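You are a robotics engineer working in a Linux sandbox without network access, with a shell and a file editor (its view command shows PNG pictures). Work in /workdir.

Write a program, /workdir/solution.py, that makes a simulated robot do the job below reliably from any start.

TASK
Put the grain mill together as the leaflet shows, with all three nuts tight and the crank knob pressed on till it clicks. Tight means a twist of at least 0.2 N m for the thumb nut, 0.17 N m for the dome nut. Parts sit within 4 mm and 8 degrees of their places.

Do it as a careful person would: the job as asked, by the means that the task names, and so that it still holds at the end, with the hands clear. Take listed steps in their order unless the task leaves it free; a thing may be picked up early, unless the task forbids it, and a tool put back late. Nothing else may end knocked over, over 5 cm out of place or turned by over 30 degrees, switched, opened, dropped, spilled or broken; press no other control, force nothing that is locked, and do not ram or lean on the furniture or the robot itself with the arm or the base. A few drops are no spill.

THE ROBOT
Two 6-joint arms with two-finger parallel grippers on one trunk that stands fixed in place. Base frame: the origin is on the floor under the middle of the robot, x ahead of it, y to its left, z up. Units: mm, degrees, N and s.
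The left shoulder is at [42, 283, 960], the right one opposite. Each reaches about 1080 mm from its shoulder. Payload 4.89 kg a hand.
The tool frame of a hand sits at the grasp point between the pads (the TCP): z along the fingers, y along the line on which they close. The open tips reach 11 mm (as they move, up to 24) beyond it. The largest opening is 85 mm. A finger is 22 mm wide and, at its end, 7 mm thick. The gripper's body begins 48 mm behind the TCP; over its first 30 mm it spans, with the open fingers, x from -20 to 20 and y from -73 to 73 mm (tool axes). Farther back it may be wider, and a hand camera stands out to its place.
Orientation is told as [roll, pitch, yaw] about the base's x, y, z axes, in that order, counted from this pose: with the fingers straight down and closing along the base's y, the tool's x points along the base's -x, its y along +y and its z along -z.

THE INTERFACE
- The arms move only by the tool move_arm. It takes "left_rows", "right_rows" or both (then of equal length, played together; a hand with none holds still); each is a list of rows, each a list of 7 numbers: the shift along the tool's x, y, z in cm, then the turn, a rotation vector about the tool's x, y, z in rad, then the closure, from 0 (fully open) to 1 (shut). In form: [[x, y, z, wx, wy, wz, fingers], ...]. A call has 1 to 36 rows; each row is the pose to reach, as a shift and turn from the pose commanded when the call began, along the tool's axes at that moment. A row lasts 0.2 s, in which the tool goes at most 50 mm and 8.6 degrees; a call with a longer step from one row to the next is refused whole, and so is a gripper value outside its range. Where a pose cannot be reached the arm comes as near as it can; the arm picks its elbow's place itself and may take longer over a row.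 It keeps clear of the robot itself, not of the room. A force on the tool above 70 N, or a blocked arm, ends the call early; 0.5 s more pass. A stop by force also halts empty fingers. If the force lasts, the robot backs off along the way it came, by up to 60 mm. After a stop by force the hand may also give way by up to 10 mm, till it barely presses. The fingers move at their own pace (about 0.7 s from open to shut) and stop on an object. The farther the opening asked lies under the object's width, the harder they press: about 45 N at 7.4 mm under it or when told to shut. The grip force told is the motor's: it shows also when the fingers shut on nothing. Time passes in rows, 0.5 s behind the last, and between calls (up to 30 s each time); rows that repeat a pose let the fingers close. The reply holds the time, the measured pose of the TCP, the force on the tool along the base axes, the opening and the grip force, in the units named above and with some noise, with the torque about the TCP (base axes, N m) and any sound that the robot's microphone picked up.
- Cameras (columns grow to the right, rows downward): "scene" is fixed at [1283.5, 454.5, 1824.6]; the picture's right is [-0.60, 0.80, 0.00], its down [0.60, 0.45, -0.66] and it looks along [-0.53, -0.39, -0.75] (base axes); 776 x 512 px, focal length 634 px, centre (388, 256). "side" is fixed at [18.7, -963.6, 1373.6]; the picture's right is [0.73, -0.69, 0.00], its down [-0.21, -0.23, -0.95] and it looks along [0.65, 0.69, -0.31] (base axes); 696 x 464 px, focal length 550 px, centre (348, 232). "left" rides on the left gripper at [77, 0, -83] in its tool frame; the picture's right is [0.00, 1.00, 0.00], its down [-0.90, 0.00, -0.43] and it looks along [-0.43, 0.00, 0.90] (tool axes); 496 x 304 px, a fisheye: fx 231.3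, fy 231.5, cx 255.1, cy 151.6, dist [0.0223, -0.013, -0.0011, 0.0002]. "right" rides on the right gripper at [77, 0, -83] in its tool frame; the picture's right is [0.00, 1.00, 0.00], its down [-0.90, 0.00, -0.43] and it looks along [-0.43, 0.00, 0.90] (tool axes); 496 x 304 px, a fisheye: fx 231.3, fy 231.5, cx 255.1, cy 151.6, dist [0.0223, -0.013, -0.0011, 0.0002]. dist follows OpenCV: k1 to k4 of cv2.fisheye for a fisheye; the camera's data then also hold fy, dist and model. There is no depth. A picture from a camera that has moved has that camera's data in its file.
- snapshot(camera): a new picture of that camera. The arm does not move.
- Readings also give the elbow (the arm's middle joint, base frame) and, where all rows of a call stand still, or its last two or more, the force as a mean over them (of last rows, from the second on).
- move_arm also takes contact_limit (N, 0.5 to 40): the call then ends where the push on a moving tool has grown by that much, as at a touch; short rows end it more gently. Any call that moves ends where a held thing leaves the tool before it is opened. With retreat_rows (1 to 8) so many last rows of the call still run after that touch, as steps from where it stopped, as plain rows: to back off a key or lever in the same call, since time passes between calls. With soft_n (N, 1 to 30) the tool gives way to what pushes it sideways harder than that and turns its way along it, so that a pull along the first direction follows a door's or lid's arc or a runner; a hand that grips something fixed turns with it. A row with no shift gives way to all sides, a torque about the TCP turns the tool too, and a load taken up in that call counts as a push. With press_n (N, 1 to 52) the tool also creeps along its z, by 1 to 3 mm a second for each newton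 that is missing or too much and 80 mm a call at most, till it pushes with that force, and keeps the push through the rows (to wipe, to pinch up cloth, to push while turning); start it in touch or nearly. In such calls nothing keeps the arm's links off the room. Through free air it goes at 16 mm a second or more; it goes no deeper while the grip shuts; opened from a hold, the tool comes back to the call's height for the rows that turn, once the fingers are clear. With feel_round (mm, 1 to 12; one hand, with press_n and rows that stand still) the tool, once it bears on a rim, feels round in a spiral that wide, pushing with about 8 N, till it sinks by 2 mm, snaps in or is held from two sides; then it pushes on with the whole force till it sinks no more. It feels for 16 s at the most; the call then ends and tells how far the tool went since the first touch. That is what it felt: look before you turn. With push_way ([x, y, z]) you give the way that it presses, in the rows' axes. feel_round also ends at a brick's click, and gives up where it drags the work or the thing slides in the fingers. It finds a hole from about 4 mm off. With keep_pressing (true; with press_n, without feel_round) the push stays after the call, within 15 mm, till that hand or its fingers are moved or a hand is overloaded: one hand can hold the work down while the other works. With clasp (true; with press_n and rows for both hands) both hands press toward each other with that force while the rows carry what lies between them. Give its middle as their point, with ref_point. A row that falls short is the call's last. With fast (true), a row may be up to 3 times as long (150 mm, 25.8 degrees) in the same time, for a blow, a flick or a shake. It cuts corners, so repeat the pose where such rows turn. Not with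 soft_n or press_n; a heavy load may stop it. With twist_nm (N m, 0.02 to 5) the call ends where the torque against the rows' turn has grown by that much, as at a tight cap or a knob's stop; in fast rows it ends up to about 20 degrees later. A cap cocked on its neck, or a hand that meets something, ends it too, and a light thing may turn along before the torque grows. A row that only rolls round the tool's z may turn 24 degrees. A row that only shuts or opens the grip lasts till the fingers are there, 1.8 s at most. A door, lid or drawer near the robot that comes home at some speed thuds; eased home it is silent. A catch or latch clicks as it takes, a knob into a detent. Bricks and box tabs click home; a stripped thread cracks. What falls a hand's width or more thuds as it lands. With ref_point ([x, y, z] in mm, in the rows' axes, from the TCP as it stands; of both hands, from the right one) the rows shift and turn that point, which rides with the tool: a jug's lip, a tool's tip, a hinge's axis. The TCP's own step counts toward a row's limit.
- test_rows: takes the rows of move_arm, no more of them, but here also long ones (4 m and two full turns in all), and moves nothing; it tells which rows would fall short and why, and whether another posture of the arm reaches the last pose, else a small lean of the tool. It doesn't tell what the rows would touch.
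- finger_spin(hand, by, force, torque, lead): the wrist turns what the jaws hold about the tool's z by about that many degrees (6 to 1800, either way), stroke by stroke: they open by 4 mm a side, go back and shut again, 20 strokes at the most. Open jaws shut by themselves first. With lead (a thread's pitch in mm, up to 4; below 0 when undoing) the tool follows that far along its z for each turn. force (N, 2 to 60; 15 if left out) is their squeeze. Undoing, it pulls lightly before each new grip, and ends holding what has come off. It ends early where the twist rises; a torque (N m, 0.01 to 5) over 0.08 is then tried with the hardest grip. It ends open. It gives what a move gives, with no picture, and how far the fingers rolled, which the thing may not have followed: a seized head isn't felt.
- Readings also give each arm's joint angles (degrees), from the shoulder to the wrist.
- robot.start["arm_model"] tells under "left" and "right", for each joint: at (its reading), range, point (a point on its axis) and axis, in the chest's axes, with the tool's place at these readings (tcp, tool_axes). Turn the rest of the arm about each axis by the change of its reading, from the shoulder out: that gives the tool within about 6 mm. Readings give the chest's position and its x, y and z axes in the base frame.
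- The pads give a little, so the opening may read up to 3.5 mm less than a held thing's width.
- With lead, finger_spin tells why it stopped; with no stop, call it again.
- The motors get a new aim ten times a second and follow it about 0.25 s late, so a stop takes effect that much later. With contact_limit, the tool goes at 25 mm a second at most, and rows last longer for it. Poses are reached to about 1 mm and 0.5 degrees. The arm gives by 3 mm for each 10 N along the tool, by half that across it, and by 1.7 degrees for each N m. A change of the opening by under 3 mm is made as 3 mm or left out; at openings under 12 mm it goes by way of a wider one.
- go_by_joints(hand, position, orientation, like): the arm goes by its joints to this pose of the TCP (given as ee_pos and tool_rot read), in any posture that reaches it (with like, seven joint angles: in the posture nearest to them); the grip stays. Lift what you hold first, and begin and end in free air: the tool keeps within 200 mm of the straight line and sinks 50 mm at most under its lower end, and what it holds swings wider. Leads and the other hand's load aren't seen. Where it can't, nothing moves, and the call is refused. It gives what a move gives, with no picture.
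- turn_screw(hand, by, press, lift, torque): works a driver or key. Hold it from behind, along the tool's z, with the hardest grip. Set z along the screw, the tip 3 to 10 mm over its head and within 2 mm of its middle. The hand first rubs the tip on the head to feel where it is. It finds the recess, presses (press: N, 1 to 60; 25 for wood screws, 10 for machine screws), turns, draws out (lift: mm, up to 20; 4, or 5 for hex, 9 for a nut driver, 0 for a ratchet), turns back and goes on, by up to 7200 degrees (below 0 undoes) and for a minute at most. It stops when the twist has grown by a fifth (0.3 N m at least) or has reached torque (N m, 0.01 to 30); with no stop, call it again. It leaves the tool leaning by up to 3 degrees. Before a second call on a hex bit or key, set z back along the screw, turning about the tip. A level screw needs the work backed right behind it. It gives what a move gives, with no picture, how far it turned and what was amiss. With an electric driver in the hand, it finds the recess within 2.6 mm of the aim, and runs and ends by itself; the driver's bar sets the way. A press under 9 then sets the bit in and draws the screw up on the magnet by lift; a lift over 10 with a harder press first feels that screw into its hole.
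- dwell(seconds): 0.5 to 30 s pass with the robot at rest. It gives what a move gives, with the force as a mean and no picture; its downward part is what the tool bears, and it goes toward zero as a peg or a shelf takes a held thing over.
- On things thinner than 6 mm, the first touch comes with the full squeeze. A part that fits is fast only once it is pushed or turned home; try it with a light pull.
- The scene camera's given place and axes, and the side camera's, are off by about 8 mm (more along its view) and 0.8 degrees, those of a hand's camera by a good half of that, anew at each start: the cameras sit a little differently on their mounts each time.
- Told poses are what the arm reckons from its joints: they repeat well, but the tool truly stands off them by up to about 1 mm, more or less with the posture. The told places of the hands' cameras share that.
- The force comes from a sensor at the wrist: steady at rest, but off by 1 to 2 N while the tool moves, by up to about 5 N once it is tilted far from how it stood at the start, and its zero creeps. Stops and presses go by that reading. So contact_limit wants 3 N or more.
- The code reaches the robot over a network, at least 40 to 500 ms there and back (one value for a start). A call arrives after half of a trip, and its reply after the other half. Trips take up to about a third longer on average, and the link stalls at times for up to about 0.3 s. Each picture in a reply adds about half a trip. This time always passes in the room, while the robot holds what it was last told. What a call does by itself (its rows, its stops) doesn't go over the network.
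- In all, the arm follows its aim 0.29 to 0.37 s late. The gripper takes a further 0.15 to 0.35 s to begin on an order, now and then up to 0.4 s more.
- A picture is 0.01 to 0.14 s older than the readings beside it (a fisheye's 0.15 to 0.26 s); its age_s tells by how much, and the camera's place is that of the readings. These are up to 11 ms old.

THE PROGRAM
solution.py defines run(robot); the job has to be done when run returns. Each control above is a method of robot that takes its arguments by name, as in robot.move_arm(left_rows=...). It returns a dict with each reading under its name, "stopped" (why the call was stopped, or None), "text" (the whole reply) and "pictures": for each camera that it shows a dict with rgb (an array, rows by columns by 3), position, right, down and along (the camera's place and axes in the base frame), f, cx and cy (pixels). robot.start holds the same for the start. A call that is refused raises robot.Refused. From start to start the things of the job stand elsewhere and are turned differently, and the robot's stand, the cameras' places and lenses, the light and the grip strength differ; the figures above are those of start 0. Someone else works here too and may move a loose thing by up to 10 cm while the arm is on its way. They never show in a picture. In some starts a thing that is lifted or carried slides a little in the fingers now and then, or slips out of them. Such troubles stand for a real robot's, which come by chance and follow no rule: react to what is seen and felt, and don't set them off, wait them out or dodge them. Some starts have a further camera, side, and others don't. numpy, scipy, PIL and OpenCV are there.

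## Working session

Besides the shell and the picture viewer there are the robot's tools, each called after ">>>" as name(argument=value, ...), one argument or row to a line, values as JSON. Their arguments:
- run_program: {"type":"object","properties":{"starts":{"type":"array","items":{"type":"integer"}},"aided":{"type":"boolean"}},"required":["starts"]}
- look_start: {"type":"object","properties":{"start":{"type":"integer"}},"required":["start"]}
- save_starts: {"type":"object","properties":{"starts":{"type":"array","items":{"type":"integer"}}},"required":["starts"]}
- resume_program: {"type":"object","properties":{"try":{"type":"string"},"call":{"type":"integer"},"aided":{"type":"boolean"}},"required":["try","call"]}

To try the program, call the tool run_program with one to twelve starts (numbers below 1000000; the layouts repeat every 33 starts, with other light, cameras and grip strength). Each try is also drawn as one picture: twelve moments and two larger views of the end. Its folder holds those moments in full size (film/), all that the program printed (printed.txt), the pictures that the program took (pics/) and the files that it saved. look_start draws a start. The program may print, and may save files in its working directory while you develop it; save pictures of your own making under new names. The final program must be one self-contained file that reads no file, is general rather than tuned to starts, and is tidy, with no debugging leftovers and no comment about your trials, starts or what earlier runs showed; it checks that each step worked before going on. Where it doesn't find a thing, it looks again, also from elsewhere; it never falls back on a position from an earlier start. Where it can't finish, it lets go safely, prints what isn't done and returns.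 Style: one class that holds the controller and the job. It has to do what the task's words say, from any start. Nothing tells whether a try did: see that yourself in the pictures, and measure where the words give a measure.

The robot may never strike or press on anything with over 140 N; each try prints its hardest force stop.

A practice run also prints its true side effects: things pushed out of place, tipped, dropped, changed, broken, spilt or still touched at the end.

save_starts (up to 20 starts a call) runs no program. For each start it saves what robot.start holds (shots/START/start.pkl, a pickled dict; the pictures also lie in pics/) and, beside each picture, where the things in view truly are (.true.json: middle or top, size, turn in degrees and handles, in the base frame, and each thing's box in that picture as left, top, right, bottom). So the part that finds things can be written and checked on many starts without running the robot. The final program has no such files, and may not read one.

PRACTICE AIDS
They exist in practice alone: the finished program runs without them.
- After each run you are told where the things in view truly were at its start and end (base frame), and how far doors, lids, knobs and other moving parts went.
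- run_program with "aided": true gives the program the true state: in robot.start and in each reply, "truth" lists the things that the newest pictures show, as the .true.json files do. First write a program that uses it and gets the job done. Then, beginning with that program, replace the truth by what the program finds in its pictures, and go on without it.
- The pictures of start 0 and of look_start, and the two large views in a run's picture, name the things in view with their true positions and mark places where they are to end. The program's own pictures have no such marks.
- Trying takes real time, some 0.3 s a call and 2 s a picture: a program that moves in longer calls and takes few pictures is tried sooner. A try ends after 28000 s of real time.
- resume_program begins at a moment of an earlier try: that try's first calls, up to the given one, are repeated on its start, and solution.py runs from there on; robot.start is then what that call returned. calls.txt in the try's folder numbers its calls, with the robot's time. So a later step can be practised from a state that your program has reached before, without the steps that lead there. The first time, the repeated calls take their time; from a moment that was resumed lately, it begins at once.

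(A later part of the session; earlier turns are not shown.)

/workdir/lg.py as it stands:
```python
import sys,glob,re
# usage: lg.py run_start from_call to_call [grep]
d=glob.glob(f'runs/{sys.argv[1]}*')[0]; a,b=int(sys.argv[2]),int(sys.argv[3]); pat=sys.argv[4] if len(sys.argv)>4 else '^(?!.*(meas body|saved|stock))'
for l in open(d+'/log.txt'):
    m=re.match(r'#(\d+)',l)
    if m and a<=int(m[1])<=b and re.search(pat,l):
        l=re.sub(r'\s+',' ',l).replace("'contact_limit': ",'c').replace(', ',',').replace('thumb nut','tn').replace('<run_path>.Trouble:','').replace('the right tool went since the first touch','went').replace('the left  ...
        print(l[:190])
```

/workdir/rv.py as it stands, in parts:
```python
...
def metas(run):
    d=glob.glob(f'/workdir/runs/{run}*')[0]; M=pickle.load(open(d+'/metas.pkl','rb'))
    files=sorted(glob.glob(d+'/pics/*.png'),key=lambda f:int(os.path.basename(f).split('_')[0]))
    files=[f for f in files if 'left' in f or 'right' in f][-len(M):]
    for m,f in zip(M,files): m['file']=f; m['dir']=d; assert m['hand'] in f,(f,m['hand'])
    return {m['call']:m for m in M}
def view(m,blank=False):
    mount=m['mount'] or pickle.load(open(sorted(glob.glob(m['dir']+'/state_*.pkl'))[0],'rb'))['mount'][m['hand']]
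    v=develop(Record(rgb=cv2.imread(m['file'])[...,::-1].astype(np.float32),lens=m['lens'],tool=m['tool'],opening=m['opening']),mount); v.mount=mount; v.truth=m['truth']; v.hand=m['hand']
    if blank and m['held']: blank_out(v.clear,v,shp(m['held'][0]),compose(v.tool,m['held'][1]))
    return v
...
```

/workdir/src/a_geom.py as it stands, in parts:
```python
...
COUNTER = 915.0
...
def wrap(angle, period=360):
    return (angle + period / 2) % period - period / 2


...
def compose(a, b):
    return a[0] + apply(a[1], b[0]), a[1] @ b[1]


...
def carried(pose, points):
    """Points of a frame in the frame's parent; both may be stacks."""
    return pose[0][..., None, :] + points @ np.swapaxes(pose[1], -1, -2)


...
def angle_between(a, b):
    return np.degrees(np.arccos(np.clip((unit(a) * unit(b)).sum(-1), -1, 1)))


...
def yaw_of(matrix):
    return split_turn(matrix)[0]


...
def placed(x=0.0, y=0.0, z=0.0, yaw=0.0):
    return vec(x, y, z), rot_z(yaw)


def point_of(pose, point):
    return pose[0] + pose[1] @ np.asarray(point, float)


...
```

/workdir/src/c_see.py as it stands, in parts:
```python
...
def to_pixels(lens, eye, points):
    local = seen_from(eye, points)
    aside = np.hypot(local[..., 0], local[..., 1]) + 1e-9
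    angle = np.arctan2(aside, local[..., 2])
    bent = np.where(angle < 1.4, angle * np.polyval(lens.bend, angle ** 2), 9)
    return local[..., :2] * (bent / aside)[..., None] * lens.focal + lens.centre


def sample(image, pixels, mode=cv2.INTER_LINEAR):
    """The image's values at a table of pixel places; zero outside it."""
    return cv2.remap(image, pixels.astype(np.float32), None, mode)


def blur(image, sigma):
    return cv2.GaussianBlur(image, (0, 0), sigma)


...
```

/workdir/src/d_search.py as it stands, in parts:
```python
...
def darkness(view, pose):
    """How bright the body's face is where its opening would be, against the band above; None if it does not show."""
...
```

```bash
cd /workdir && for s in 107 113 121; do echo "=== $s"; python3 lg.py 034_start$s 0 102 '^(?!.*(saved|stock))' | head -32; done
```

```text
=== 107
#27 t74 == 1 find_front cpu 71 
#30 t113 meas body 1 0.71 [0.3,-0.2,0.8] [-0.0,0.1,0.3] err [0.7,1.4,0.5] tilt 0/0 yaw 95/-85 
#30 t113 == 2 site_mill cpu 71 
#32 t122 l {c8} [69.6,3.1,181.5] F [0.7,-1.2,1.3] Mz 0.02 op 32.0 0.0 q -53 
#32 t122 r {c8} [-68.8,4.0,181.7] F [0.9,0.6,2.5] Mz 0.07 op 31.7 0.1 q -48 
#43 t147 meas body 2 0.68 [3.2,3.0,0.0] [-0.0,-0.0,-3.8] err [-0.4,-0.3,0.5] tilt 0/0 yaw -179/1 
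#45 t155 l {c8} [-59.1,-7.6,180.9] F [0.9,-1.0,1.0] Mz 0.0 op 32.3 0.1 q -48 
#45 t155 r {c8} [65.5,7.2,181.1] F [1.1,1.3,2.4] Mz 0.03 op 32.0 0.1 q -40 
#56 t181 meas body 2 0.64 [0.9,-0.4,0.0] [0.0,0.0,0.2] err [0.1,0.0,0.5] tilt 0/0 yaw -90/90 
#56 t181 == 3 mount_part bed stone cpu 72 
#61 t193 confirm bed stone True 2 0.55 err [-0.7,1.3,-0.6] tilt 0/0 yaw 0/-90 
#63 t199 plan plan_step left -2.3 cost 2.0 play 15 tilt 0 drop 0 err [-0.4,1.3,-0.1] tilt 0/0 yaw -0/-90 
#64 t202 l {c8} [-456.0,35.6,33.5] F [0.0,-0.2,0.3] Mz 0.03 op 84.5 0.0 q 72 
#68 t212 gauge [0.1,0.0,0.3] [-0.2,-0.1,0.0] 0.50 err [0.3,1.5,-0.8] tilt 0/0 yaw 45/-134 
#68 t212 meas body 1 0.69 [-1.4,0.7,-0.0] [0.0,-0.0,0.1] err [0.8,1.5,0.5] tilt 0/0 yaw -90/90 
#68 t212 meas body focus 1 0.76 [0.0,-0.0,-0.0] [-0.0,-0.0,-0.0] err [0.8,1.5,0.5] tilt 0/0 yaw -90/90 
#70 t216 gauge [0.1,0.1,0.4] [-0.4,0.0,0.0] 0.51 err [0.4,1.4,-0.8] tilt 0/0 yaw 45/-134 
#70 t216 meas body 2 0.64 [0.2,0.1,-0.0] [0.0,0.0,0.0] err [0.9,1.3,0.5] tilt 0/0 yaw -90/90 
#70 t216 meas body focus 2 0.68 [-0.1,-0.0,-0.0] [-0.0,0.0,-0.0] err [0.9,1.3,0.5] tilt 0/0 yaw -90/90 
#71 t221 l {c5} [-0.0,0.2,75.0] F [0.6,-0.6,0.4] Mz 0.01 op 70.0 26.7 q 66 STOP 14 (left) 
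#76 t234 meas body 2 0.57 [-0.6,-0.2,-0.0] [0.0,-0.0,-0.3] err [0.7,1.9,0.5] tilt 0/0 yaw -90/90 
#76 t234 meas body 2 0.57 [-0.6,-0.2,-0.0] [0.0,-0.0,-0.3] err [0.7,1.9,0.5] tilt 0/0 yaw -90/90 
#76 t234 meas body 2 0.57 [-0.6,-0.2,-0.0] [0.0,-0.0,-0.3] err [0.7,1.9,0.5] tilt 0/0 yaw -90/90 
#76 t234 meas body 2 0.29 [-1.2,-0.1,0.0] [0.0,-0.0,2.5] err [0.7,2.5,0.5] tilt 0/0 yaw -87/90 
#76 t234 meas body 2 0.31 [-0.9,-4.3,0.0] [0.0,-0.0,-4.3] err [-3.5,2.2,0.5] tilt 0/0 yaw -94/90 
#76 t234 meas bed stone 2 0.65 [0.4,-0.4,-1.6] [-0.2,0.2,0.0] err [0.2,1.9,-1.7] tilt 0/0 yaw 45/-134 
#76 t234 == 4 mount_part spring cpu 75 
#81 t248 confirm spring True 2 0.43 err [0.3,0.1,0.1] tilt 0/0 yaw -0/-29 
#83 t253 plan plan_step right -6.6 cost 1.0 play 14 tilt 15 drop 11.5 err [0.3,0.0,0.7] tilt 0/0 yaw -0/-29 
#84 t257 r {c8} [231.0,144.4,45.6] F [-0.3,0.5,1.1] Mz -0.02 op 36.3 0.0 q -27 
#88 t265 gauge [-0.0,0.1,-0.0] [-0.1,-0.0,0.0] 0.39 err [0.1,0.3,0.7] tilt 0/0 yaw 60/-1 
#88 t265 meas body 1 0.66 [1.6,-0.4,0.0] [0.0,0.0,0.0] err [0.3,0.3,0.5] tilt 0/0 yaw -90/90 
=== 113
#27 t67 == 1 find_front cpu 80 
#30 t105 meas body 1 0.74 [0.3,-0.9,0.5] [-0.1,-0.1,-0.1] err [0.8,0.3,0.5] tilt 0/0 yaw 93/-87 
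#30 t105 == 2 site_mill cpu 80 
#32 t113 l {c8} [69.8,3.3,182.3] F [-0.5,-0.3,1.8] Mz 0.02 op 32.0 0.0 q -53 
#32 t113 r {c8} [-69.1,3.1,181.5] F [1.4,-1.0,1.8] Mz 0.15 op 31.7 0.1 q -47 
#43 t137 meas body 2 0.73 [1.6,4.0,-0.0] [-0.0,-0.0,-2.2] err [-0.9,-0.4,0.5] tilt 0/0 yaw -179/1 
#45 t145 l {c8} [-58.9,-8.2,181.2] F [-0.9,-0.3,1.3] Mz 0.05 op 31.7 0.0 q -48 
#45 t145 r {c8} [65.5,7.3,181.4] F [1.4,-0.8,1.3] Mz 0.14 op 32.4 0.0 q -38 
#56 t170 meas body 2 0.79 [1.6,0.3,0.0] [-0.0,-0.0,-0.2] err [-0.2,0.1,0.5] tilt 0/0 yaw -90/90 
#56 t170 == 3 mount_part bed stone cpu 81 
#60 t178 confirm bed stone True 2 0.50 err [0.4,-0.8,-0.1] tilt 0/0 yaw 0/-90 
#62 t186 plan plan_step left -2.3 cost 2.0 play 15 tilt 0 drop 0 err [0.2,-0.6,-0.1] tilt 0/0 yaw -0/-90 
#63 t189 l {c8} [-426.5,-73.5,33.1] F [-0.3,-0.2,0.5] Mz 0.01 op 84.2 0.0 q 66 
#67 t197 gauge [-0.4,-0.1,-0.2] [0.0,0.4,0.0] 0.52 err [-0.5,-0.4,0.2] tilt 1/0 yaw 45/-130 
#67 t197 meas body 1 0.74 [-0.2,-0.2,-0.0] [0.0,0.0,-0.0] err [-0.4,0.3,0.5] tilt 0/0 yaw -90/90 
#67 t197 meas body focus 1 0.79 [0.0,0.0,0.0] [0.0,-0.0,0.0] err [-0.3,0.2,0.5] tilt 0/0 yaw -90/90 
#69 t202 gauge [-0.4,-0.1,-0.2] [0.0,0.5,-0.0] 0.54 err [-1.3,-0.6,0.6] tilt 0/0 yaw 45/-131 
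#69 t202 meas body 2 0.74 [-0.5,-0.1,-0.0] [-0.0,-0.0,-0.0] err [-0.4,0.8,0.5] tilt 0/0 yaw -90/90 
#69 t202 meas body focus 2 0.79 [0.1,0.0,-0.0] [-0.0,-0.1,-0.0] err [-0.4,0.8,0.5] tilt 0/0 yaw -90/90 
#70 t206 l {c5} [-0.2,0.6,75.6] F [0.0,-0.8,0.7] Mz 0.01 op 69.5 23.4 q 66 STOP 15 (left) 
#75 t218 meas body 2 0.60 [0.7,0.3,0.0] [-0.0,0.0,0.2] err [-0.2,0.1,0.5] tilt 0/0 yaw -90/90 
#75 t218 meas body 2 0.60 [0.7,0.3,0.0] [-0.0,0.0,0.2] err [-0.2,0.1,0.5] tilt 0/0 yaw -90/90 
#75 t218 meas body 2 0.60 [0.7,0.3,0.0] [-0.0,0.0,0.2] err [-0.2,0.1,0.5] tilt 0/0 yaw -90/90 
#75 t218 meas body 2 0.33 [0.5,-0.4,0.0] [-0.0,0.0,-2.8] err [-0.8,0.3,0.5] tilt 0/0 yaw -93/90 
#75 t218 meas body 2 0.36 [0.1,-0.3,0.0] [0.0,0.0,1.6] err [-0.7,0.7,0.5] tilt 0/0 yaw -89/90 
#75 t218 meas bed stone 2 0.62 [0.8,0.5,-0.4] [-0.4,-0.1,-0.0] err [-0.0,0.1,-0.5] tilt 0/0 yaw 45/-131 
#75 t218 == 4 mount_part spring cpu 84 
#80 t232 confirm spring True 2 0.42 err [-0.0,0.1,-0.7] tilt 0/0 yaw 0/-22 
#82 t238 plan plan_step right -6.8 cost 1.0 play 14 tilt 15 drop 11.5 err [0.0,0.0,-0.5] tilt 0/0 yaw 0/-22 
#83 t242 r {c8} [331.8,37.4,43.5] F [-0.3,0.5,-0.4] Mz 0.04 op 36.4 0.0 q 86 
#87 t249 gauge [0.0,0.0,-0.0] [0.2,-0.5,-0.1] 0.45 err [-0.0,0.8,-1.3] tilt 1/0 yaw -60/-1 
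#87 t249 meas body 1 0.68 [-0.6,0.3,-0.0] [0.0,-0.0,-0.3] err [0.1,0.7,0.5] tilt 0/0 yaw -90/90 
=== 121
#27 t69 == 1 find_front cpu 71 
#30 t104 meas body 1 0.67 [-0.7,0.6,0.7] [-0.1,-0.0,-0.0] err [0.1,0.4,0.5] tilt 0/0 yaw 88/-92 
#30 t104 == 2 site_mill cpu 71 
#32 t112 l {c8} [69.2,3.6,181.8] F [-0.5,1.2,2.2] Mz 0.0 op 31.6 0.1 q -56 
#32 t112 r {c8} [-69.5,4.0,181.7] F [-0.7,0.4,0.6] Mz -0.09 op 32.5 0.1 q -43 
#43 t144 meas body 2 0.74 [-1.9,3.2,0.0] [0.0,0.0,2.4] err [0.1,0.6,0.5] tilt 0/0 yaw 1/-179 
#45 t152 l {c8} [-65.5,6.9,182.0] F [-0.7,0.4,1.7] Mz 0.02 op 32.0 0.1 q -50 
#45 t152 r {c8} [58.8,-7.1,180.4] F [-1.0,0.4,0.3] Mz -0.12 op 32.5 0.0 q -36 
#56 t185 meas body 2 0.27 [0.7,3.0,0.0] [0.0,-0.0,0.3] err [-2.1,-23.3,-21.5] tilt 0/23 yaw -90/92 
#56 t185 meas body 2 0.28 [0.7,3.1,0.0] [0.0,-0.0,0.3] err [-2.0,-23.3,-21.5] tilt 0/23 yaw -90/92 
#56 t185 meas body 2 0.35 [-20.6,3.4,0.0] [0.0,0.0,2.9] err [-1.7,-2.0,-21.5] tilt 0/23 yaw -87/92 
#56 t185 meas body 2 0.36 [-20.7,3.5,0.0] [0.0,0.0,3.1] err [-1.7,-2.0,-21.5] tilt 0/23 yaw -87/92 
#56 t185 meas body 2 0.31 [-20.0,1.0,0.0] [-0.0,-0.0,7.4] err [-4.1,-2.6,-21.5] tilt 0/23 yaw -83/92 
#56 t185 == 3 mount_part bed stone cpu 72 
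#60 t193 confirm bed stone True 2 0.55 err [0.8,-0.6,-0.2] tilt 17/18 yaw -4/139 
#62 t198 plan plan_step left -2.5 cost 2.0 play 15 tilt 17 drop 0 err [0.8,-0.1,-0.9] tilt 17/18 yaw -4/139 
#63 t202 l {c8} [-496.4,-72.6,30.8] F [1.1,0.8,1.6] Mz -0.04 op 84.8 0.1 q -40 
#67 t211 gauge SLID [0.2,0.0,6.0] [0.1,-1.3,-0.0] 0.52 err [1.1,-0.4,-3.6] tilt 1/1 yaw -44/102 
#67 t211 meas body 1 0.31 [2.1,1.0,-0.0] [-0.0,0.0,0.6] err [-2.1,39.6,-20.5] tilt 0/54 yaw -89/92 
#67 t211 meas body 1 0.32 [2.1,1.0,-0.0] [-0.0,0.0,0.7] err [-2.1,39.5,-20.5] tilt 0/54 yaw -89/92 
#67 t211 meas body 1 0.27 [19.9,17.9,-0.0] [-0.0,-0.0,-9.6] err [14.9,21.9,-20.5] tilt 0/54 yaw -99/92 
#67 t211 meas body 1 0.27 [13.2,-0.7,0.0] [-0.0,0.0,5.1] err [-3.7,28.5,-20.5] tilt 0/54 yaw -85/92 
#67 t211 meas body 1 0.31 [16.6,-7.0,-0.0] [-0.0,0.0,10.1] err [-10.1,25.1,-20.5] tilt 0/54 yaw -80/92 
#67 t211 meas body focus 1 0.32 [-0.0,0.1,-0.0] [0.0,0.0,0.0] err [-2.0,39.6,-20.5] tilt 0/54 yaw -89/92 
#68 t214 l {} [1.5,0.4,148.1] F [-0.1,0.8,-2.8] Mz -0.04 op 70.0 42.2 q -25 STOP 9 (left hand): the force on the tool passed its limit at 70 N (the readings are from stops so far: 1,the hard
#68 t214 !!!! CLEAR n row 9 (left hand): the force on the tool passed its limit at 70 N (the readings are from after the stop); the commanded pose is now the measured one 
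#69 t219 l {} [-495.3,-60.2,33.3] F [0.6,0.2,-0.7] Mz -0.01 op 70.0 41.8 q -40 stops so far: 1,the hardest at 70 N 
#70 t220 l {} [-499.0,-60.6,43.0] F [-0.4,1.1,-1.4] Mz -0.05 op 70.0 42.0 q -40 stops so far: 1,the hardest at 70 N 
#71 t226 l {c5} [-499.4,-60.0,2.8] F [1.0,1.0,0.7] Mz -0.04 op 70.0 41.4 q -40 stops so far: 1,the hardest at 70 N 
#72 t228 l {} [-499.5,-68.9,32.0] F [1.4,0.7,1.0] Mz -0.02 op 78.4 0.1 q -40 stops so far: 1,the hardest at 70 N 
#73 t230 l {} [-410.0,-193.2,264.9] F [-0.4,0.1,-0.1] Mz -0.03 op 78.4 0.1 q -32 stops so far: 1,the hardest at 70 N 
#74 t234 l {} [-493.4,-54.0,97.4] F [0.0,-0.2,0.8] Mz 0.0 op 78.4 0.1 q -62 stops so far: 1,the hardest at 70 N 
```

```bash
cd /workdir && grep -n "def darkness" -A22 src/*.py | cut -d- -f3-
```

```text
src/d_search.py:276:def darkness(view, pose):
    """How bright the body's face is where its opening would be, against the band above; None if it does not show."""
    x, z = np.meshgrid(np.arange(-40.0, 41, 4), np.r_[38:51:3, 58:71:3])
    pixels = to_pixels(view.lens, view.eye, carried(pose, np.stack([x, np.full_like(x, -75), z], -1)))
    if sample(view.clear, pixels, cv2.INTER_NEAREST).mean() < 0.95:
        return None
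    grey = sample(view.rgb, pixels).mean((1, 2))
    return grey[:5].mean() / grey[5:].mean()
```

```bash
cd /workdir && cat > fr.py <<'EOF'
from rv import *
ims=[]
for d in sorted(glob.glob('runs/03[34]_start*'))+sorted(glob.glob('runs/029_start*'))+sorted(glob.glob('runs/03[012]_start*')):
    run=os.path.basename(d)
    try: M=metas(run)
    except Exception as e: print(run,e); continue
    for c,m in M.items():
        if m['piece']==1 and m['truth'] and 'body' in m['truth']:
            v=view(m); t=m['truth']['body']; p=m['poses']['body'][0]
            near=[compose(p,placed(yaw=y)) for y in (0,180)]; near=max(near,key=lambda q:(v.eye[0]-q[0])@-q[1][:,1])
            front=abs(wrap(yaw_of(near[1])-t['yaw']))<20
            r=darkness(v,near); print(run,c,'front' if front else 'back',r and round(float(r),2))
            im=np.ascontiguousarray(v.rgb[...,::-1].astype(np.uint8)); cv2.putText(im,f'{run[4:]} {front} {r:.2f}',(5,20),0,.6,(0,255,0),2); ims.append(im)
while len(ims)%3: ims.append(ims[0]*0)
cv2.imwrite('v_front.png',np.vstack([np.hstack(ims[k:k+3]) for k in range(0,len(ims),3)]))
EOF
python3 fr.py
```

```text
033_start66 29 front 0.49
033_start68 30 back 0.92
033_start69 30 front 0.51
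033_start76 29 front 0.32
034_start107 30 front 0.61
034_start110 29 front 0.35
034_start113 30 front 0.63
034_start115 29 front 0.33
034_start117 29 front 0.37
034_start120 29 front 0.27
034_start121 30 front 0.53
034_start122 29 front 0.36
029_start12 30 back 0.83
029_start20 30 front 0.56
029_start29 29 front 0.34
029_start7 29 front 0.36
```

View /workdir/v_front.png

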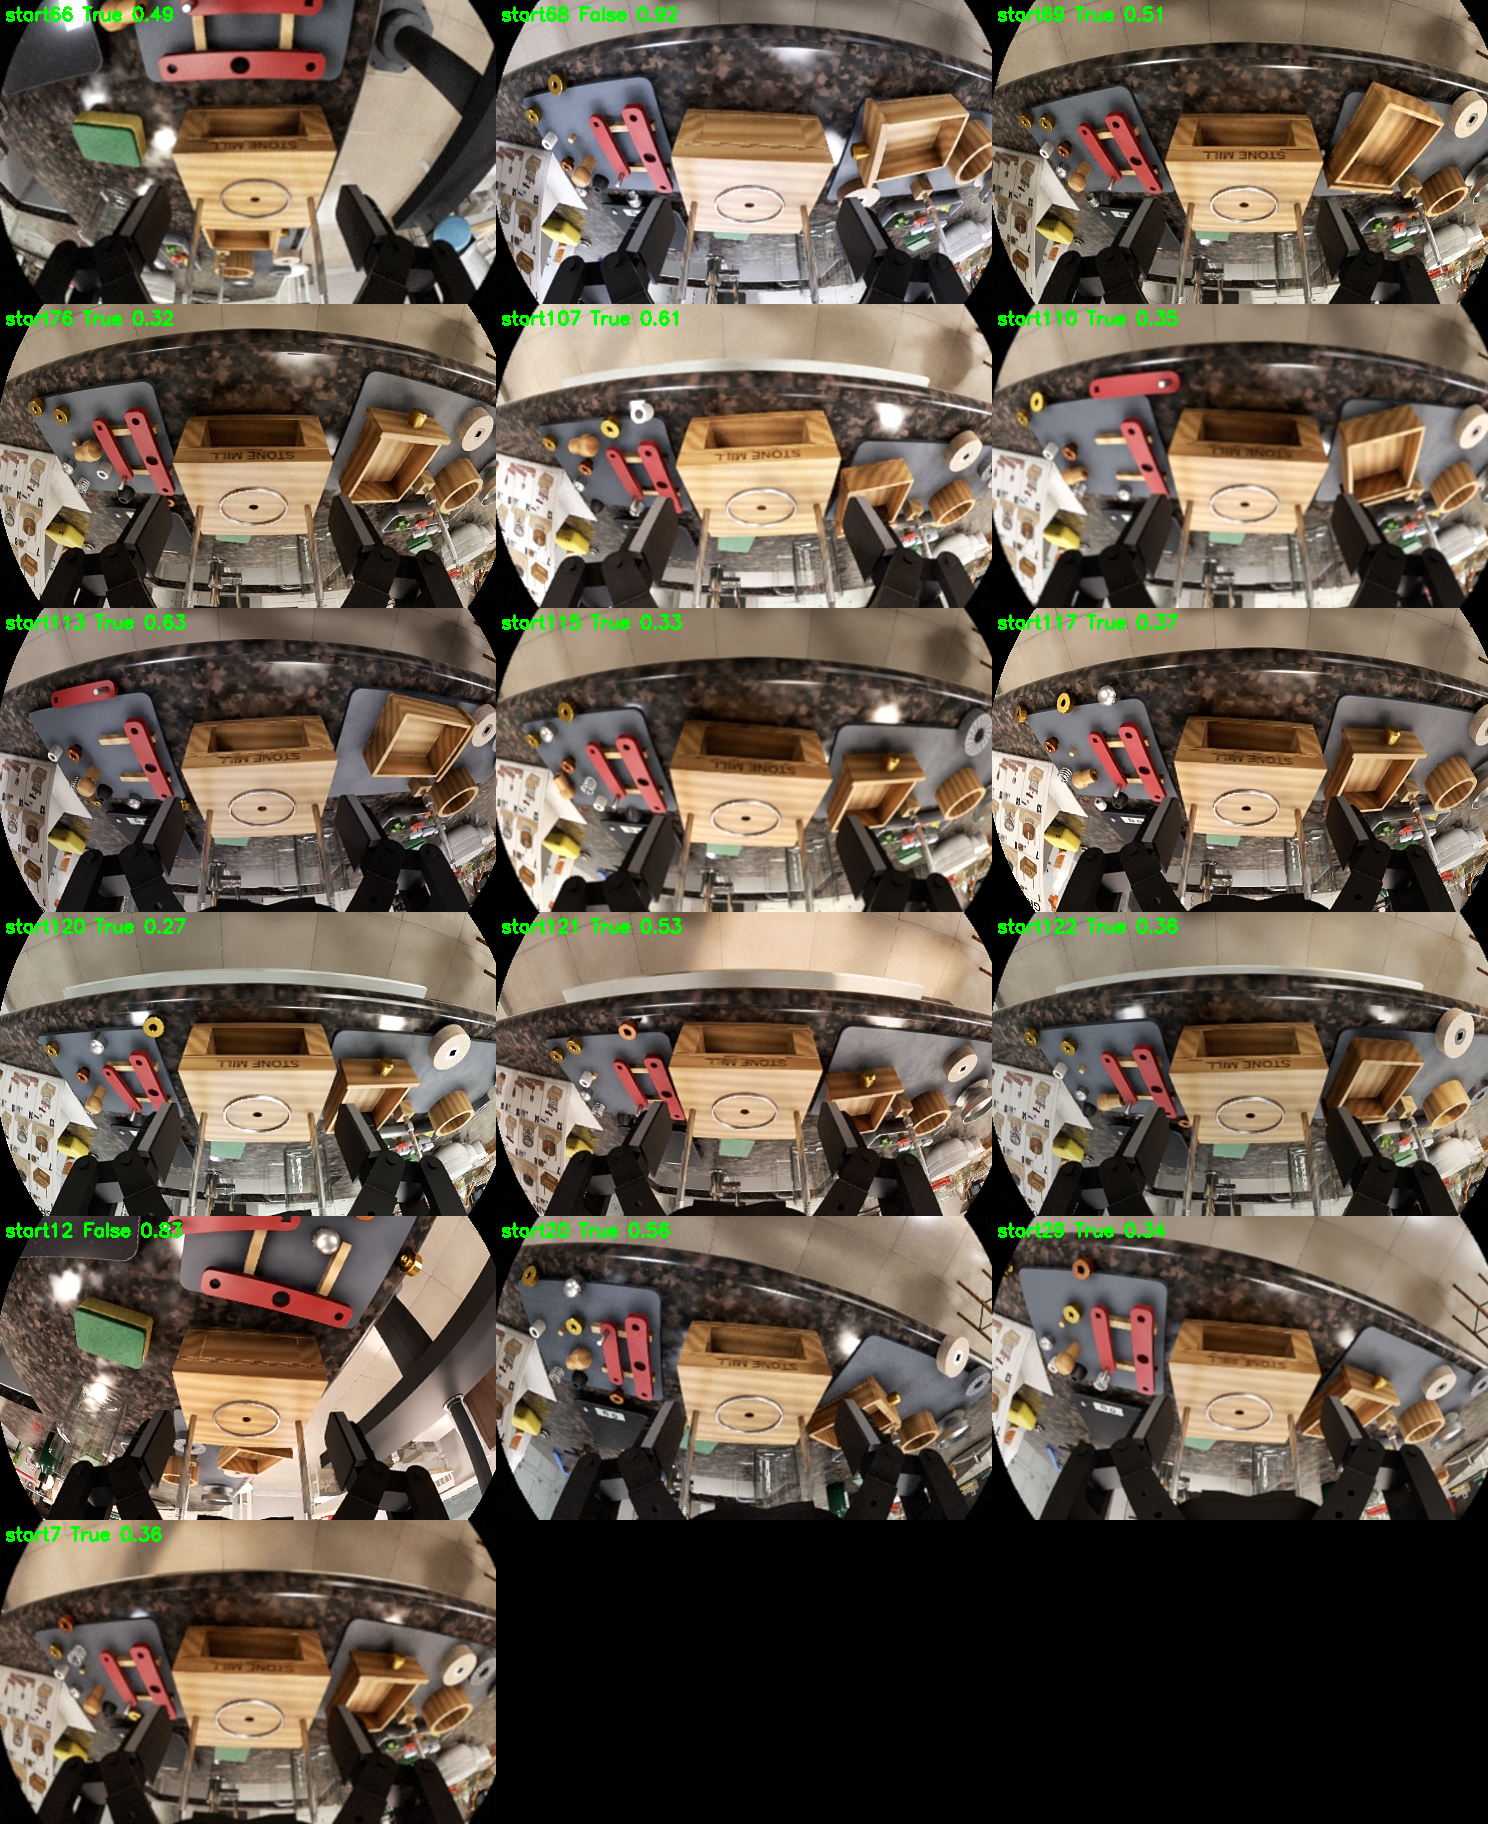

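```bash
cd /workdir && cat > fr.py <<'EOF'
from rv import *
ims=[]; D=[]
for d in sorted(glob.glob('runs/03[34]_start*'))+sorted(glob.glob('runs/029_start*')):
    run=os.path.basename(d); M=metas(run)
    for c,m in M.items():
        if m['piece'] in(1,2) and m['truth'] and 'body' in m['truth']:
            t=m['truth']['body']; p=placed(*t['centre'][:2],COUNTER,t['yaw'])
            if t['tilt']>2: continue
            v=view(m)
            for y in (0,180):
                near=compose(p,placed(yaw=y)); face=point_of(near,(0,-75,45)); ang=angle_between(-near[1][:,1],v.eye[0]-face)
                if ang>75: continue
                x,z=np.meshgrid(np.arange(-75.0,76),np.arange(75.,-1,-1))
                px=to_pixels(v.lens,v.eye,carried(near,np.stack([x,np.full_like(x,-75),z],-1)))
                if sample(v.clear,px,cv2.INTER_NEAREST).mean()<.8: continue
                rgb=sample(v.rgb,px); g=rgb.mean(-1); G=lambda z0,z1,x0=-42,x1=42: g[75-z1:76-z0,x0+75:x1+76]
                a=G(44,50).mean()/np.percentile(G(56,72),70); b=np.median(G(46,51),0)/np.median(G(56,59),0)
                band=np.log(G(61,68,-36,36).mean(0)+5); txt=np.std(band-cv2.blur(band[None],(11,1))[0])
                print(run,c,'front' if y==0 else 'back ',f'ang {ang:.0f} a {a:.2f} b {np.median(b):.2f} txt {txt:.3f}')
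                im=cv2.resize(np.ascontiguousarray(rgb[...,::-1].clip(0,255).astype(np.uint8)),None,fx=2,fy=2); cv2.putText(im,f'{run[9:]} {ang:.0f}',(5,145),0,.5,(0,255,0),1); ims.append(im)
while len(ims)%5: ims.append(ims[0]*0)
cv2.imwrite('v_front.png',np.vstack([np.hstack(ims[k:k+5]) for k in range(0,len(ims),5)]))
EOF
python3 fr.py
```

```text
033_start66 29 front ang 50 a 0.44 b 0.38 txt 0.074
033_start68 30 back  ang 49 a 0.84 b 0.99 txt 0.008
033_start69 30 front ang 47 a 0.43 b 0.41 txt 0.139
033_start76 29 front ang 49 a 0.27 b 0.25 txt 0.156
034_start107 30 front ang 49 a 0.57 b 0.57 txt 0.088
034_start110 29 front ang 49 a 0.31 b 0.33 txt 0.086
034_start113 30 front ang 49 a 0.57 b 0.61 txt 0.086
034_start115 29 front ang 47 a 0.27 b 0.26 txt 0.113
034_start117 29 front ang 48 a 0.31 b 0.30 txt 0.100
034_start120 29 front ang 49 a 0.27 b 0.30 txt 0.076
034_start121 30 front ang 48 a 0.43 b 0.40 txt 0.089
034_start122 29 front ang 48 a 0.32 b 0.31 txt 0.122
029_start12 30 back  ang 48 a 0.80 b 0.87 txt 0.007
029_start20 30 front ang 50 a 0.50 b 0.52 txt 0.086
029_start29 29 front ang 50 a 0.32 b 0.32 txt 0.077
029_start7 29 front ang 49 a 0.32 b 0.35 txt 0.099
```

View /workdir/v_front.png

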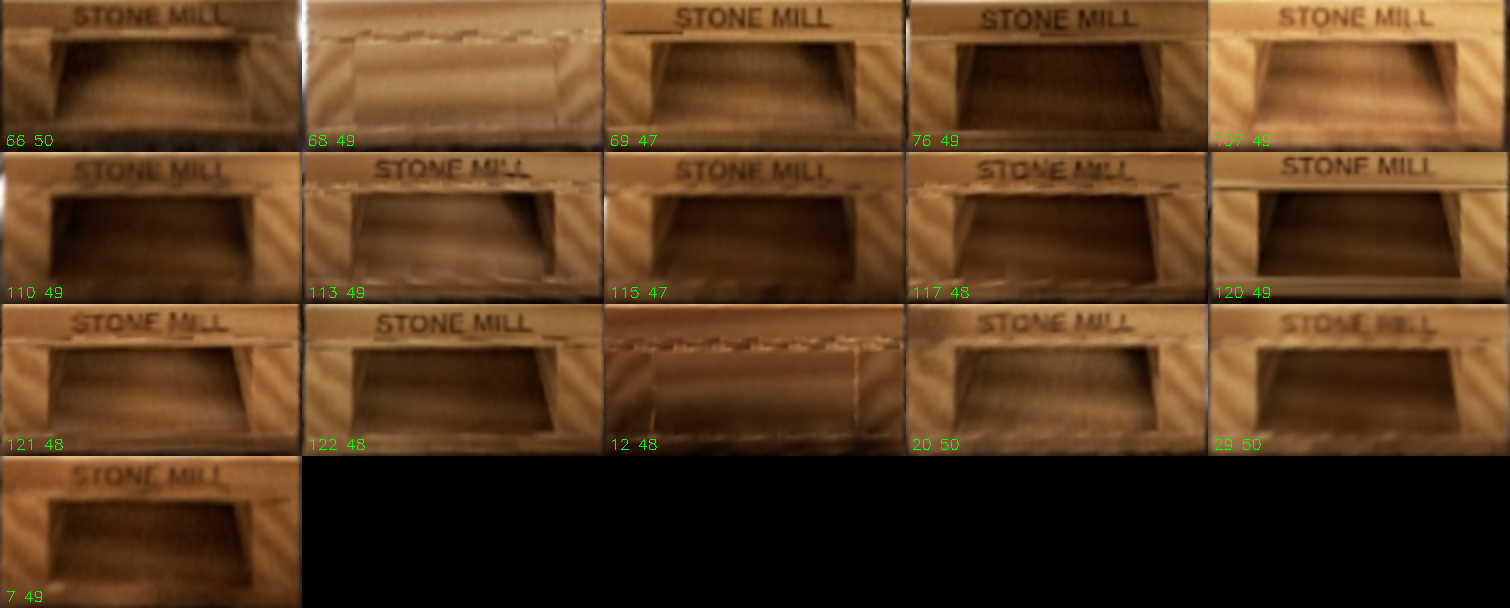

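```bash
cd /workdir && cat trc.py; python3 trc.py 034_start121 31 57; ls runs/034_start121/film runs/034_start121/pics | head -60 | tr '\n' ' '
```

```text
import pickle,glob,sys
from solution import *
d=glob.glob(f'runs/{sys.argv[1]}*')[0]; a,b=int(sys.argv[2]),int(sys.argv[3])
for c,ctl,ar,s in pickle.load(open(d+'/trace.pkl','rb')):
    if a<=c<=b:
        for h in SIDE:
            if h+'_rows' in ar:
                R=np.array(ar[h+'_rows']); print(c,f"t{s['time_s']:.0f}",h[0],len(R),r1(R[-1,:3]*10),r1(np.degrees(R[-1,3:6]),0),'->',s[h+'_ee_pos'],r1(s[h+'_tool_rot'],0),'op',s[h+'_opening'],'q',r1(s[h+'_joint angles'],0),(s['stopped'] or '')[:200], Dev.extra(Record(state=s))[:200])
31 t108 l 15 [-129.0, 89.5, -20.0] [33.0, -18.0, 57.0] -> [606.2, 147.0, 1142.2] [-0.0, -40.0, -65.0] op 31.6 q [-0.0, 1.0, 0.0, 103.0, 122.0, 54.0, -59.0]  
31 t108 r 15 [-181.6, 451.8, 37.8] [-23.0, -36.0, -62.0] -> [601.5, -37.8, 1142.7] [-0.0, -40.0, 65.0] op 32.5 q [12.0, 6.0, 0.0, 98.0, 132.0, 59.0, -45.0]  
32 t112 l 14 [9.6, -0.0, 51.5] [-0.0, -0.0, 0.0] -> [616.8, 123.7, 1096.8] [0.0, -40.0, -65.0] op 31.6 q [2.0, 5.0, 0.0, 106.0, 132.0, 55.0, -56.0]  
32 t112 r 14 [9.7, -0.1, 51.5] [-0.0, -0.0, 0.0] -> [611.9, -14.9, 1096.7] [-0.0, -40.0, 65.0] op 32.5 q [15.0, 11.0, 0.0, 100.0, 139.0, 60.0, -43.0]  
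33 t114 l 2 [0.0, 0.0, 0.0] [0.0, 0.0, 0.0] -> [616.7, 123.8, 1096.8] [0.0, -40.0, -65.0] op 8.0 q [2.0, 5.0, 0.0, 106.0, 132.0, 55.0, -56.0]  
33 t114 r 2 [0.0, 0.0, 0.0] [0.0, 0.0, 0.0] -> [612.3, -15.3, 1096.9] [-0.0, -40.0, 65.0] op 8.0 q [14.0, 11.0, 0.0, 100.0, 140.0, 60.0, -43.0]  
34 t117 l 12 [-43.1, 0.0, -51.3] [0.0, 0.0, 0.0] -> [617.1, 123.8, 1163.1] [0.0, -40.0, -65.0] op 8.0 q [2.0, 3.0, 0.0, 98.0, 122.0, 55.0, -56.0]  
34 t117 r 12 [-43.1, -0.0, -51.4] [0.0, 0.0, 0.0] -> [612.7, -15.3, 1163.1] [-0.0, -40.0, 65.0] op 8.0 q [14.0, 9.0, 0.0, 93.0, 130.0, 60.0, -43.0]  
35 t121 l 18 [-45.1, 36.1, 37.7] [0.0, 0.0, 0.0] -> [675.0, 85.8, 1163.2] [0.0, -40.0, -65.0] op 7.6 q [6.0, 12.0, 0.0, 88.0, 123.0, 57.0, -52.0]  
35 t121 r 18 [-42.5, 94.3, 35.4] [-0.0, -0.0, 0.0] -> [550.2, 74.2, 1163.7] [0.0, -40.0, 65.0] op 8.0 q [26.0, 9.0, 0.0, 93.0, 136.0, 66.0, -32.0]  
36 t128 l 31 [44.0, -0.2, 52.4] [0.0, -0.0, -0.0] -> [674.8, 86.3, 1097.6] [0.0, -40.0, -65.0] op 7.6 q [6.0, 14.0, 0.0, 95.0, 133.0, 57.0, -52.0]  
36 t128 r 31 [43.9, -0.0, 52.6] [0.0, 0.0, -0.0] -> [549.7, 75.6, 1098.0] [0.0, -40.0, 65.0] op 8.0 q [26.0, 12.0, 0.0, 100.0, 146.0, 66.0, -32.0]  
37 t130 l 2 [0.0, 0.0, 0.0] [0.0, 0.0, 0.0] -> [674.9, 86.2, 1097.5] [0.0, -40.0, -65.0] op 32.0 q [6.0, 14.0, 0.0, 95.0, 133.0, 56.0, -52.0]  
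37 t130 r 2 [0.0, 0.0, 0.0] [0.0, 0.0, 0.0] -> [549.9, 75.7, 1097.9] [0.0, -40.0, 65.0] op 32.5 q [26.0, 12.0, 0.0, 100.0, 145.0, 66.0, -32.0]  
38 t132 l 5 [-9.7, 0.0, -51.5] [0.0, 0.0, 0.0] -> [663.0, 108.5, 1140.5] [-0.0, -40.0, -65.0] op 32.0 q [4.0, 10.0, 0.0, 93.0, 125.0, 56.0, -54.0]  
38 t132 r 5 [-10.0, 0.1, -51.4] [0.0, 0.0, 0.0] -> [539.6, 51.4, 1141.5] [0.0, -40.0, 65.0] op 32.5 q [24.0, 7.0, 0.0, 99.0, 139.0, 65.0, -34.0]  
39 t136 r 16 [389.0, -119.5, -379.0] [23.0, 36.0, 62.0] -> [419.4, -489.3, 1181.0] [-0.0, 0.0, 0.0] op 32.5 q [-32.0, -20.0, 0.0, 101.0, 81.0, 90.0, -32.0]  
40 t139 l 11 [-64.7, -53.6, -82.2] [4.0, 40.0, 10.0] -> [613.6, 89.4, 1245.4] [-0.0, 0.0, -75.0] op 32.0 q [19.0, 23.0, 0.0, 47.0, 70.0, 90.0, -56.0]  
42 t144 l 19 [-11.7, -9.0, -0.0] [-0.0, -0.0, -105.0] -> [607.7, 75.5, 1245.6] [0.0, 0.0, 30.0] op 32.0 q [20.0, 23.0, 0.0, 47.0, 70.0, 90.0, 50.0]  
44 t149 l 18 [41.6, 68.0, 103.3] [33.0, -30.0, 91.0] -> [538.3, 113.3, 1142.3] [0.0, -40.0, -65.0] op 32.0 q [4.0, -7.0, 0.0, 110.0, 126.0, 56.0, -54.0]  
44 t149 r 18 [-242.0, 543.3, 37.7] [-23.0, -36.0, -62.0] -> [662.2, 53.9, 1140.6] [0.0, -40.0, 65.0] op 32.5 q [20.0, 20.0, 0.0, 82.0, 133.0, 63.0, -38.0]  
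45 t152 l 14 [9.7, -0.1, 51.4] [0.0, -0.0, -0.0] -> [548.5, 90.0, 1097.0] [0.0, -40.0, -65.0] op 32.0 q [7.0, -2.0, 0.0, 113.0, 136.0, 57.0, -50.0]  
45 t152 r 14 [9.4, 0.1, 51.1] [-0.0, -0.0, -0.0] -> [672.9, 77.1, 1095.4] [0.0, -40.0, 65.0] op 32.5 q [21.0, 25.0, 0.0, 82.0, 138.0, 64.0, -36.0]  
46 t154 l 2 [0.0, 0.0, 0.0] [0.0, 0.0, 0.0] -> [548.4, 90.0, 1097.0] [0.0, -40.0, -65.0] op 8.0 q [7.0, -2.0, 0.0, 113.0, 135.0, 57.0, -50.0]  
46 t154 r 2 [0.0, 0.0, 0.0] [0.0, 0.0, 0.0] -> [673.1, 76.9, 1095.4] [-0.0, -40.0, 65.0] op 8.0 q [21.0, 25.0, 0.0, 82.0, 138.0, 64.0, -36.0]  
47 t157 l 12 [-43.1, 0.0, -51.4] [0.0, 0.0, 0.0] -> [548.7, 89.8, 1161.4] [-1.0, -40.0, -64.0] op 7.6 q [7.0, -4.0, 0.0, 105.0, 125.0, 57.0, -50.0]  
47 t157 r 12 [-43.1, 0.0, -51.4] [0.0, 0.0, 0.0] -> [673.1, 76.0, 1166.0] [2.0, -40.0, 64.0] op 8.4 q [21.0, 23.0, 0.0, 74.0, 128.0, 63.0, -36.0]  
48 t161 l 16 [22.3, 85.3, -22.7] [-0.0, -0.0, 1.0] -> [612.5, 156.0, 1168.1] [2.0, -41.0, -67.0] op 8.0 q [-1.0, -0.0, 0.0, 100.0, 120.0, 54.0, -61.0]  
48 t161 r 16 [63.3, 29.6, -49.0] [1.0, -0.0, -1.0] -> [612.3, 16.9, 1159.2] [0.0, -40.0, 65.0] op 8.8 q [18.0, 11.0, 0.0, 91.0, 132.0, 62.0, -40.0]  
49 t169 l 32 [46.6, -2.8, 56.1] [1.0, 1.0, -2.0] -> [611.9, 154.4, 1108.5] [2.0, -41.0, -67.0] op 11.2 q [-1.0, 2.0, 0.0, 107.0, 129.0, 54.0, -61.0]  
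49 t169 r 32 [41.9, -0.5, 48.4] [-0.0, 0.0, 0.0] -> [613.8, 12.3, 1103.4] [-0.0, -40.0, 66.0] op 10.4 q [17.0, 13.0, 0.0, 97.0, 140.0, 61.0, -41.0]  
50 t171 l 2 [0.0, 0.0, 0.0] [0.0, 0.0, 0.0] -> [611.1, 153.6, 1093.8] [-1.0, -40.0, -64.0] op 32.0 q [-1.0, 3.0, 0.0, 107.0, 128.0, 54.0, -59.0]  
50 t171 r 2 [0.0, 0.0, 0.0] [0.0, 0.0, 0.0] -> [614.4, 12.9, 1103.5] [1.0, -40.0, 65.0] op 31.6 q [17.0, 14.0, 0.0, 96.0, 138.0, 60.0, -41.0]  
51 t173 l 5 [-10.3, 1.1, -51.4] [0.0, 0.0, 0.0] -> [602.3, 176.7, 1139.5] [-1.0, -40.0, -64.0] op 32.0 q [-4.0, -1.0, 0.0, 104.0, 119.0, 53.0, -63.0]  
51 t173 r 5 [-10.0, 0.1, -51.4] [0.0, 0.0, 0.0] -> [601.8, -7.2, 1141.7] [-2.0, -40.0, 66.0] op 31.6 q [16.0, 9.0, 0.0, 96.0, 134.0, 62.0, -42.0]  
52 t177 r 15 [371.2, -39.7, -358.2] [22.0, 36.0, 63.0] -> [419.5, -489.7, 1179.6] [-0.0, -0.0, -0.0] op 31.6 q [-32.0, -20.0, 0.0, 101.0, 81.0, 90.0, -32.0]  
53 t180 l 11 [-128.4, -27.2, -31.0] [3.0, 40.0, 10.0] -> [613.3, 94.5, 1246.5] [0.0, -0.0, -75.0] op 32.0 q [18.0, 22.0, 0.0, 48.0, 70.0, 90.0, -57.0]  
55 t185 l 19 [-11.8, -8.9, 0.4] [-0.0, 0.0, -105.0] -> [607.5, 81.4, 1246.0] [0.0, -0.0, 30.0] op 32.0 q [20.0, 22.0, 0.0, 47.0, 70.0, 90.0, 50.0]  
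57 t190 l 19 [-203.1, 471.1, 229.4] [0.0, 0.0, -60.0] -> [547.2, 590.2, 1015.8] [0.0, 0.0, 90.0] op 32.0 q [-34.0, 4.0, 0.0, 105.0, 109.0, 90.0, 56.0]  
runs/034_start121/film: 00_0s.png 01_15s.png 02_62s.png 03_100s.png 04_117s.png 05_136s.png 06_161s.png 07_185s.png 08_211s.png 09_240s.png 10_285s.png 11_301s.png  runs/034_start121/pics: 000_left.json 000_left.png 000_right.json 000_right.png 000_scene.json 000_scene.png 000_side.json 000_side.png 002_left.json 002_left.png 003_right.json 003_right.png 006_left.json 006_left.png 007_right.json 007_right.png 009_left.json 009_left.png 010_right.json 010_right.png 013_left.json 013_left.png 014_right.json 014_right.png 016_left.json 016_left.png 017_right.json 017_right.png 020_left.json 020_left.png 021_right.json 021_right.png 025_right.json 025_right.png 028_right.json 028_right.png 030_right.json 030_right.png 033_right.json 033_right.png 037_left.json 037_left.png 052_left.json 052_left.png 055_left.json 
```

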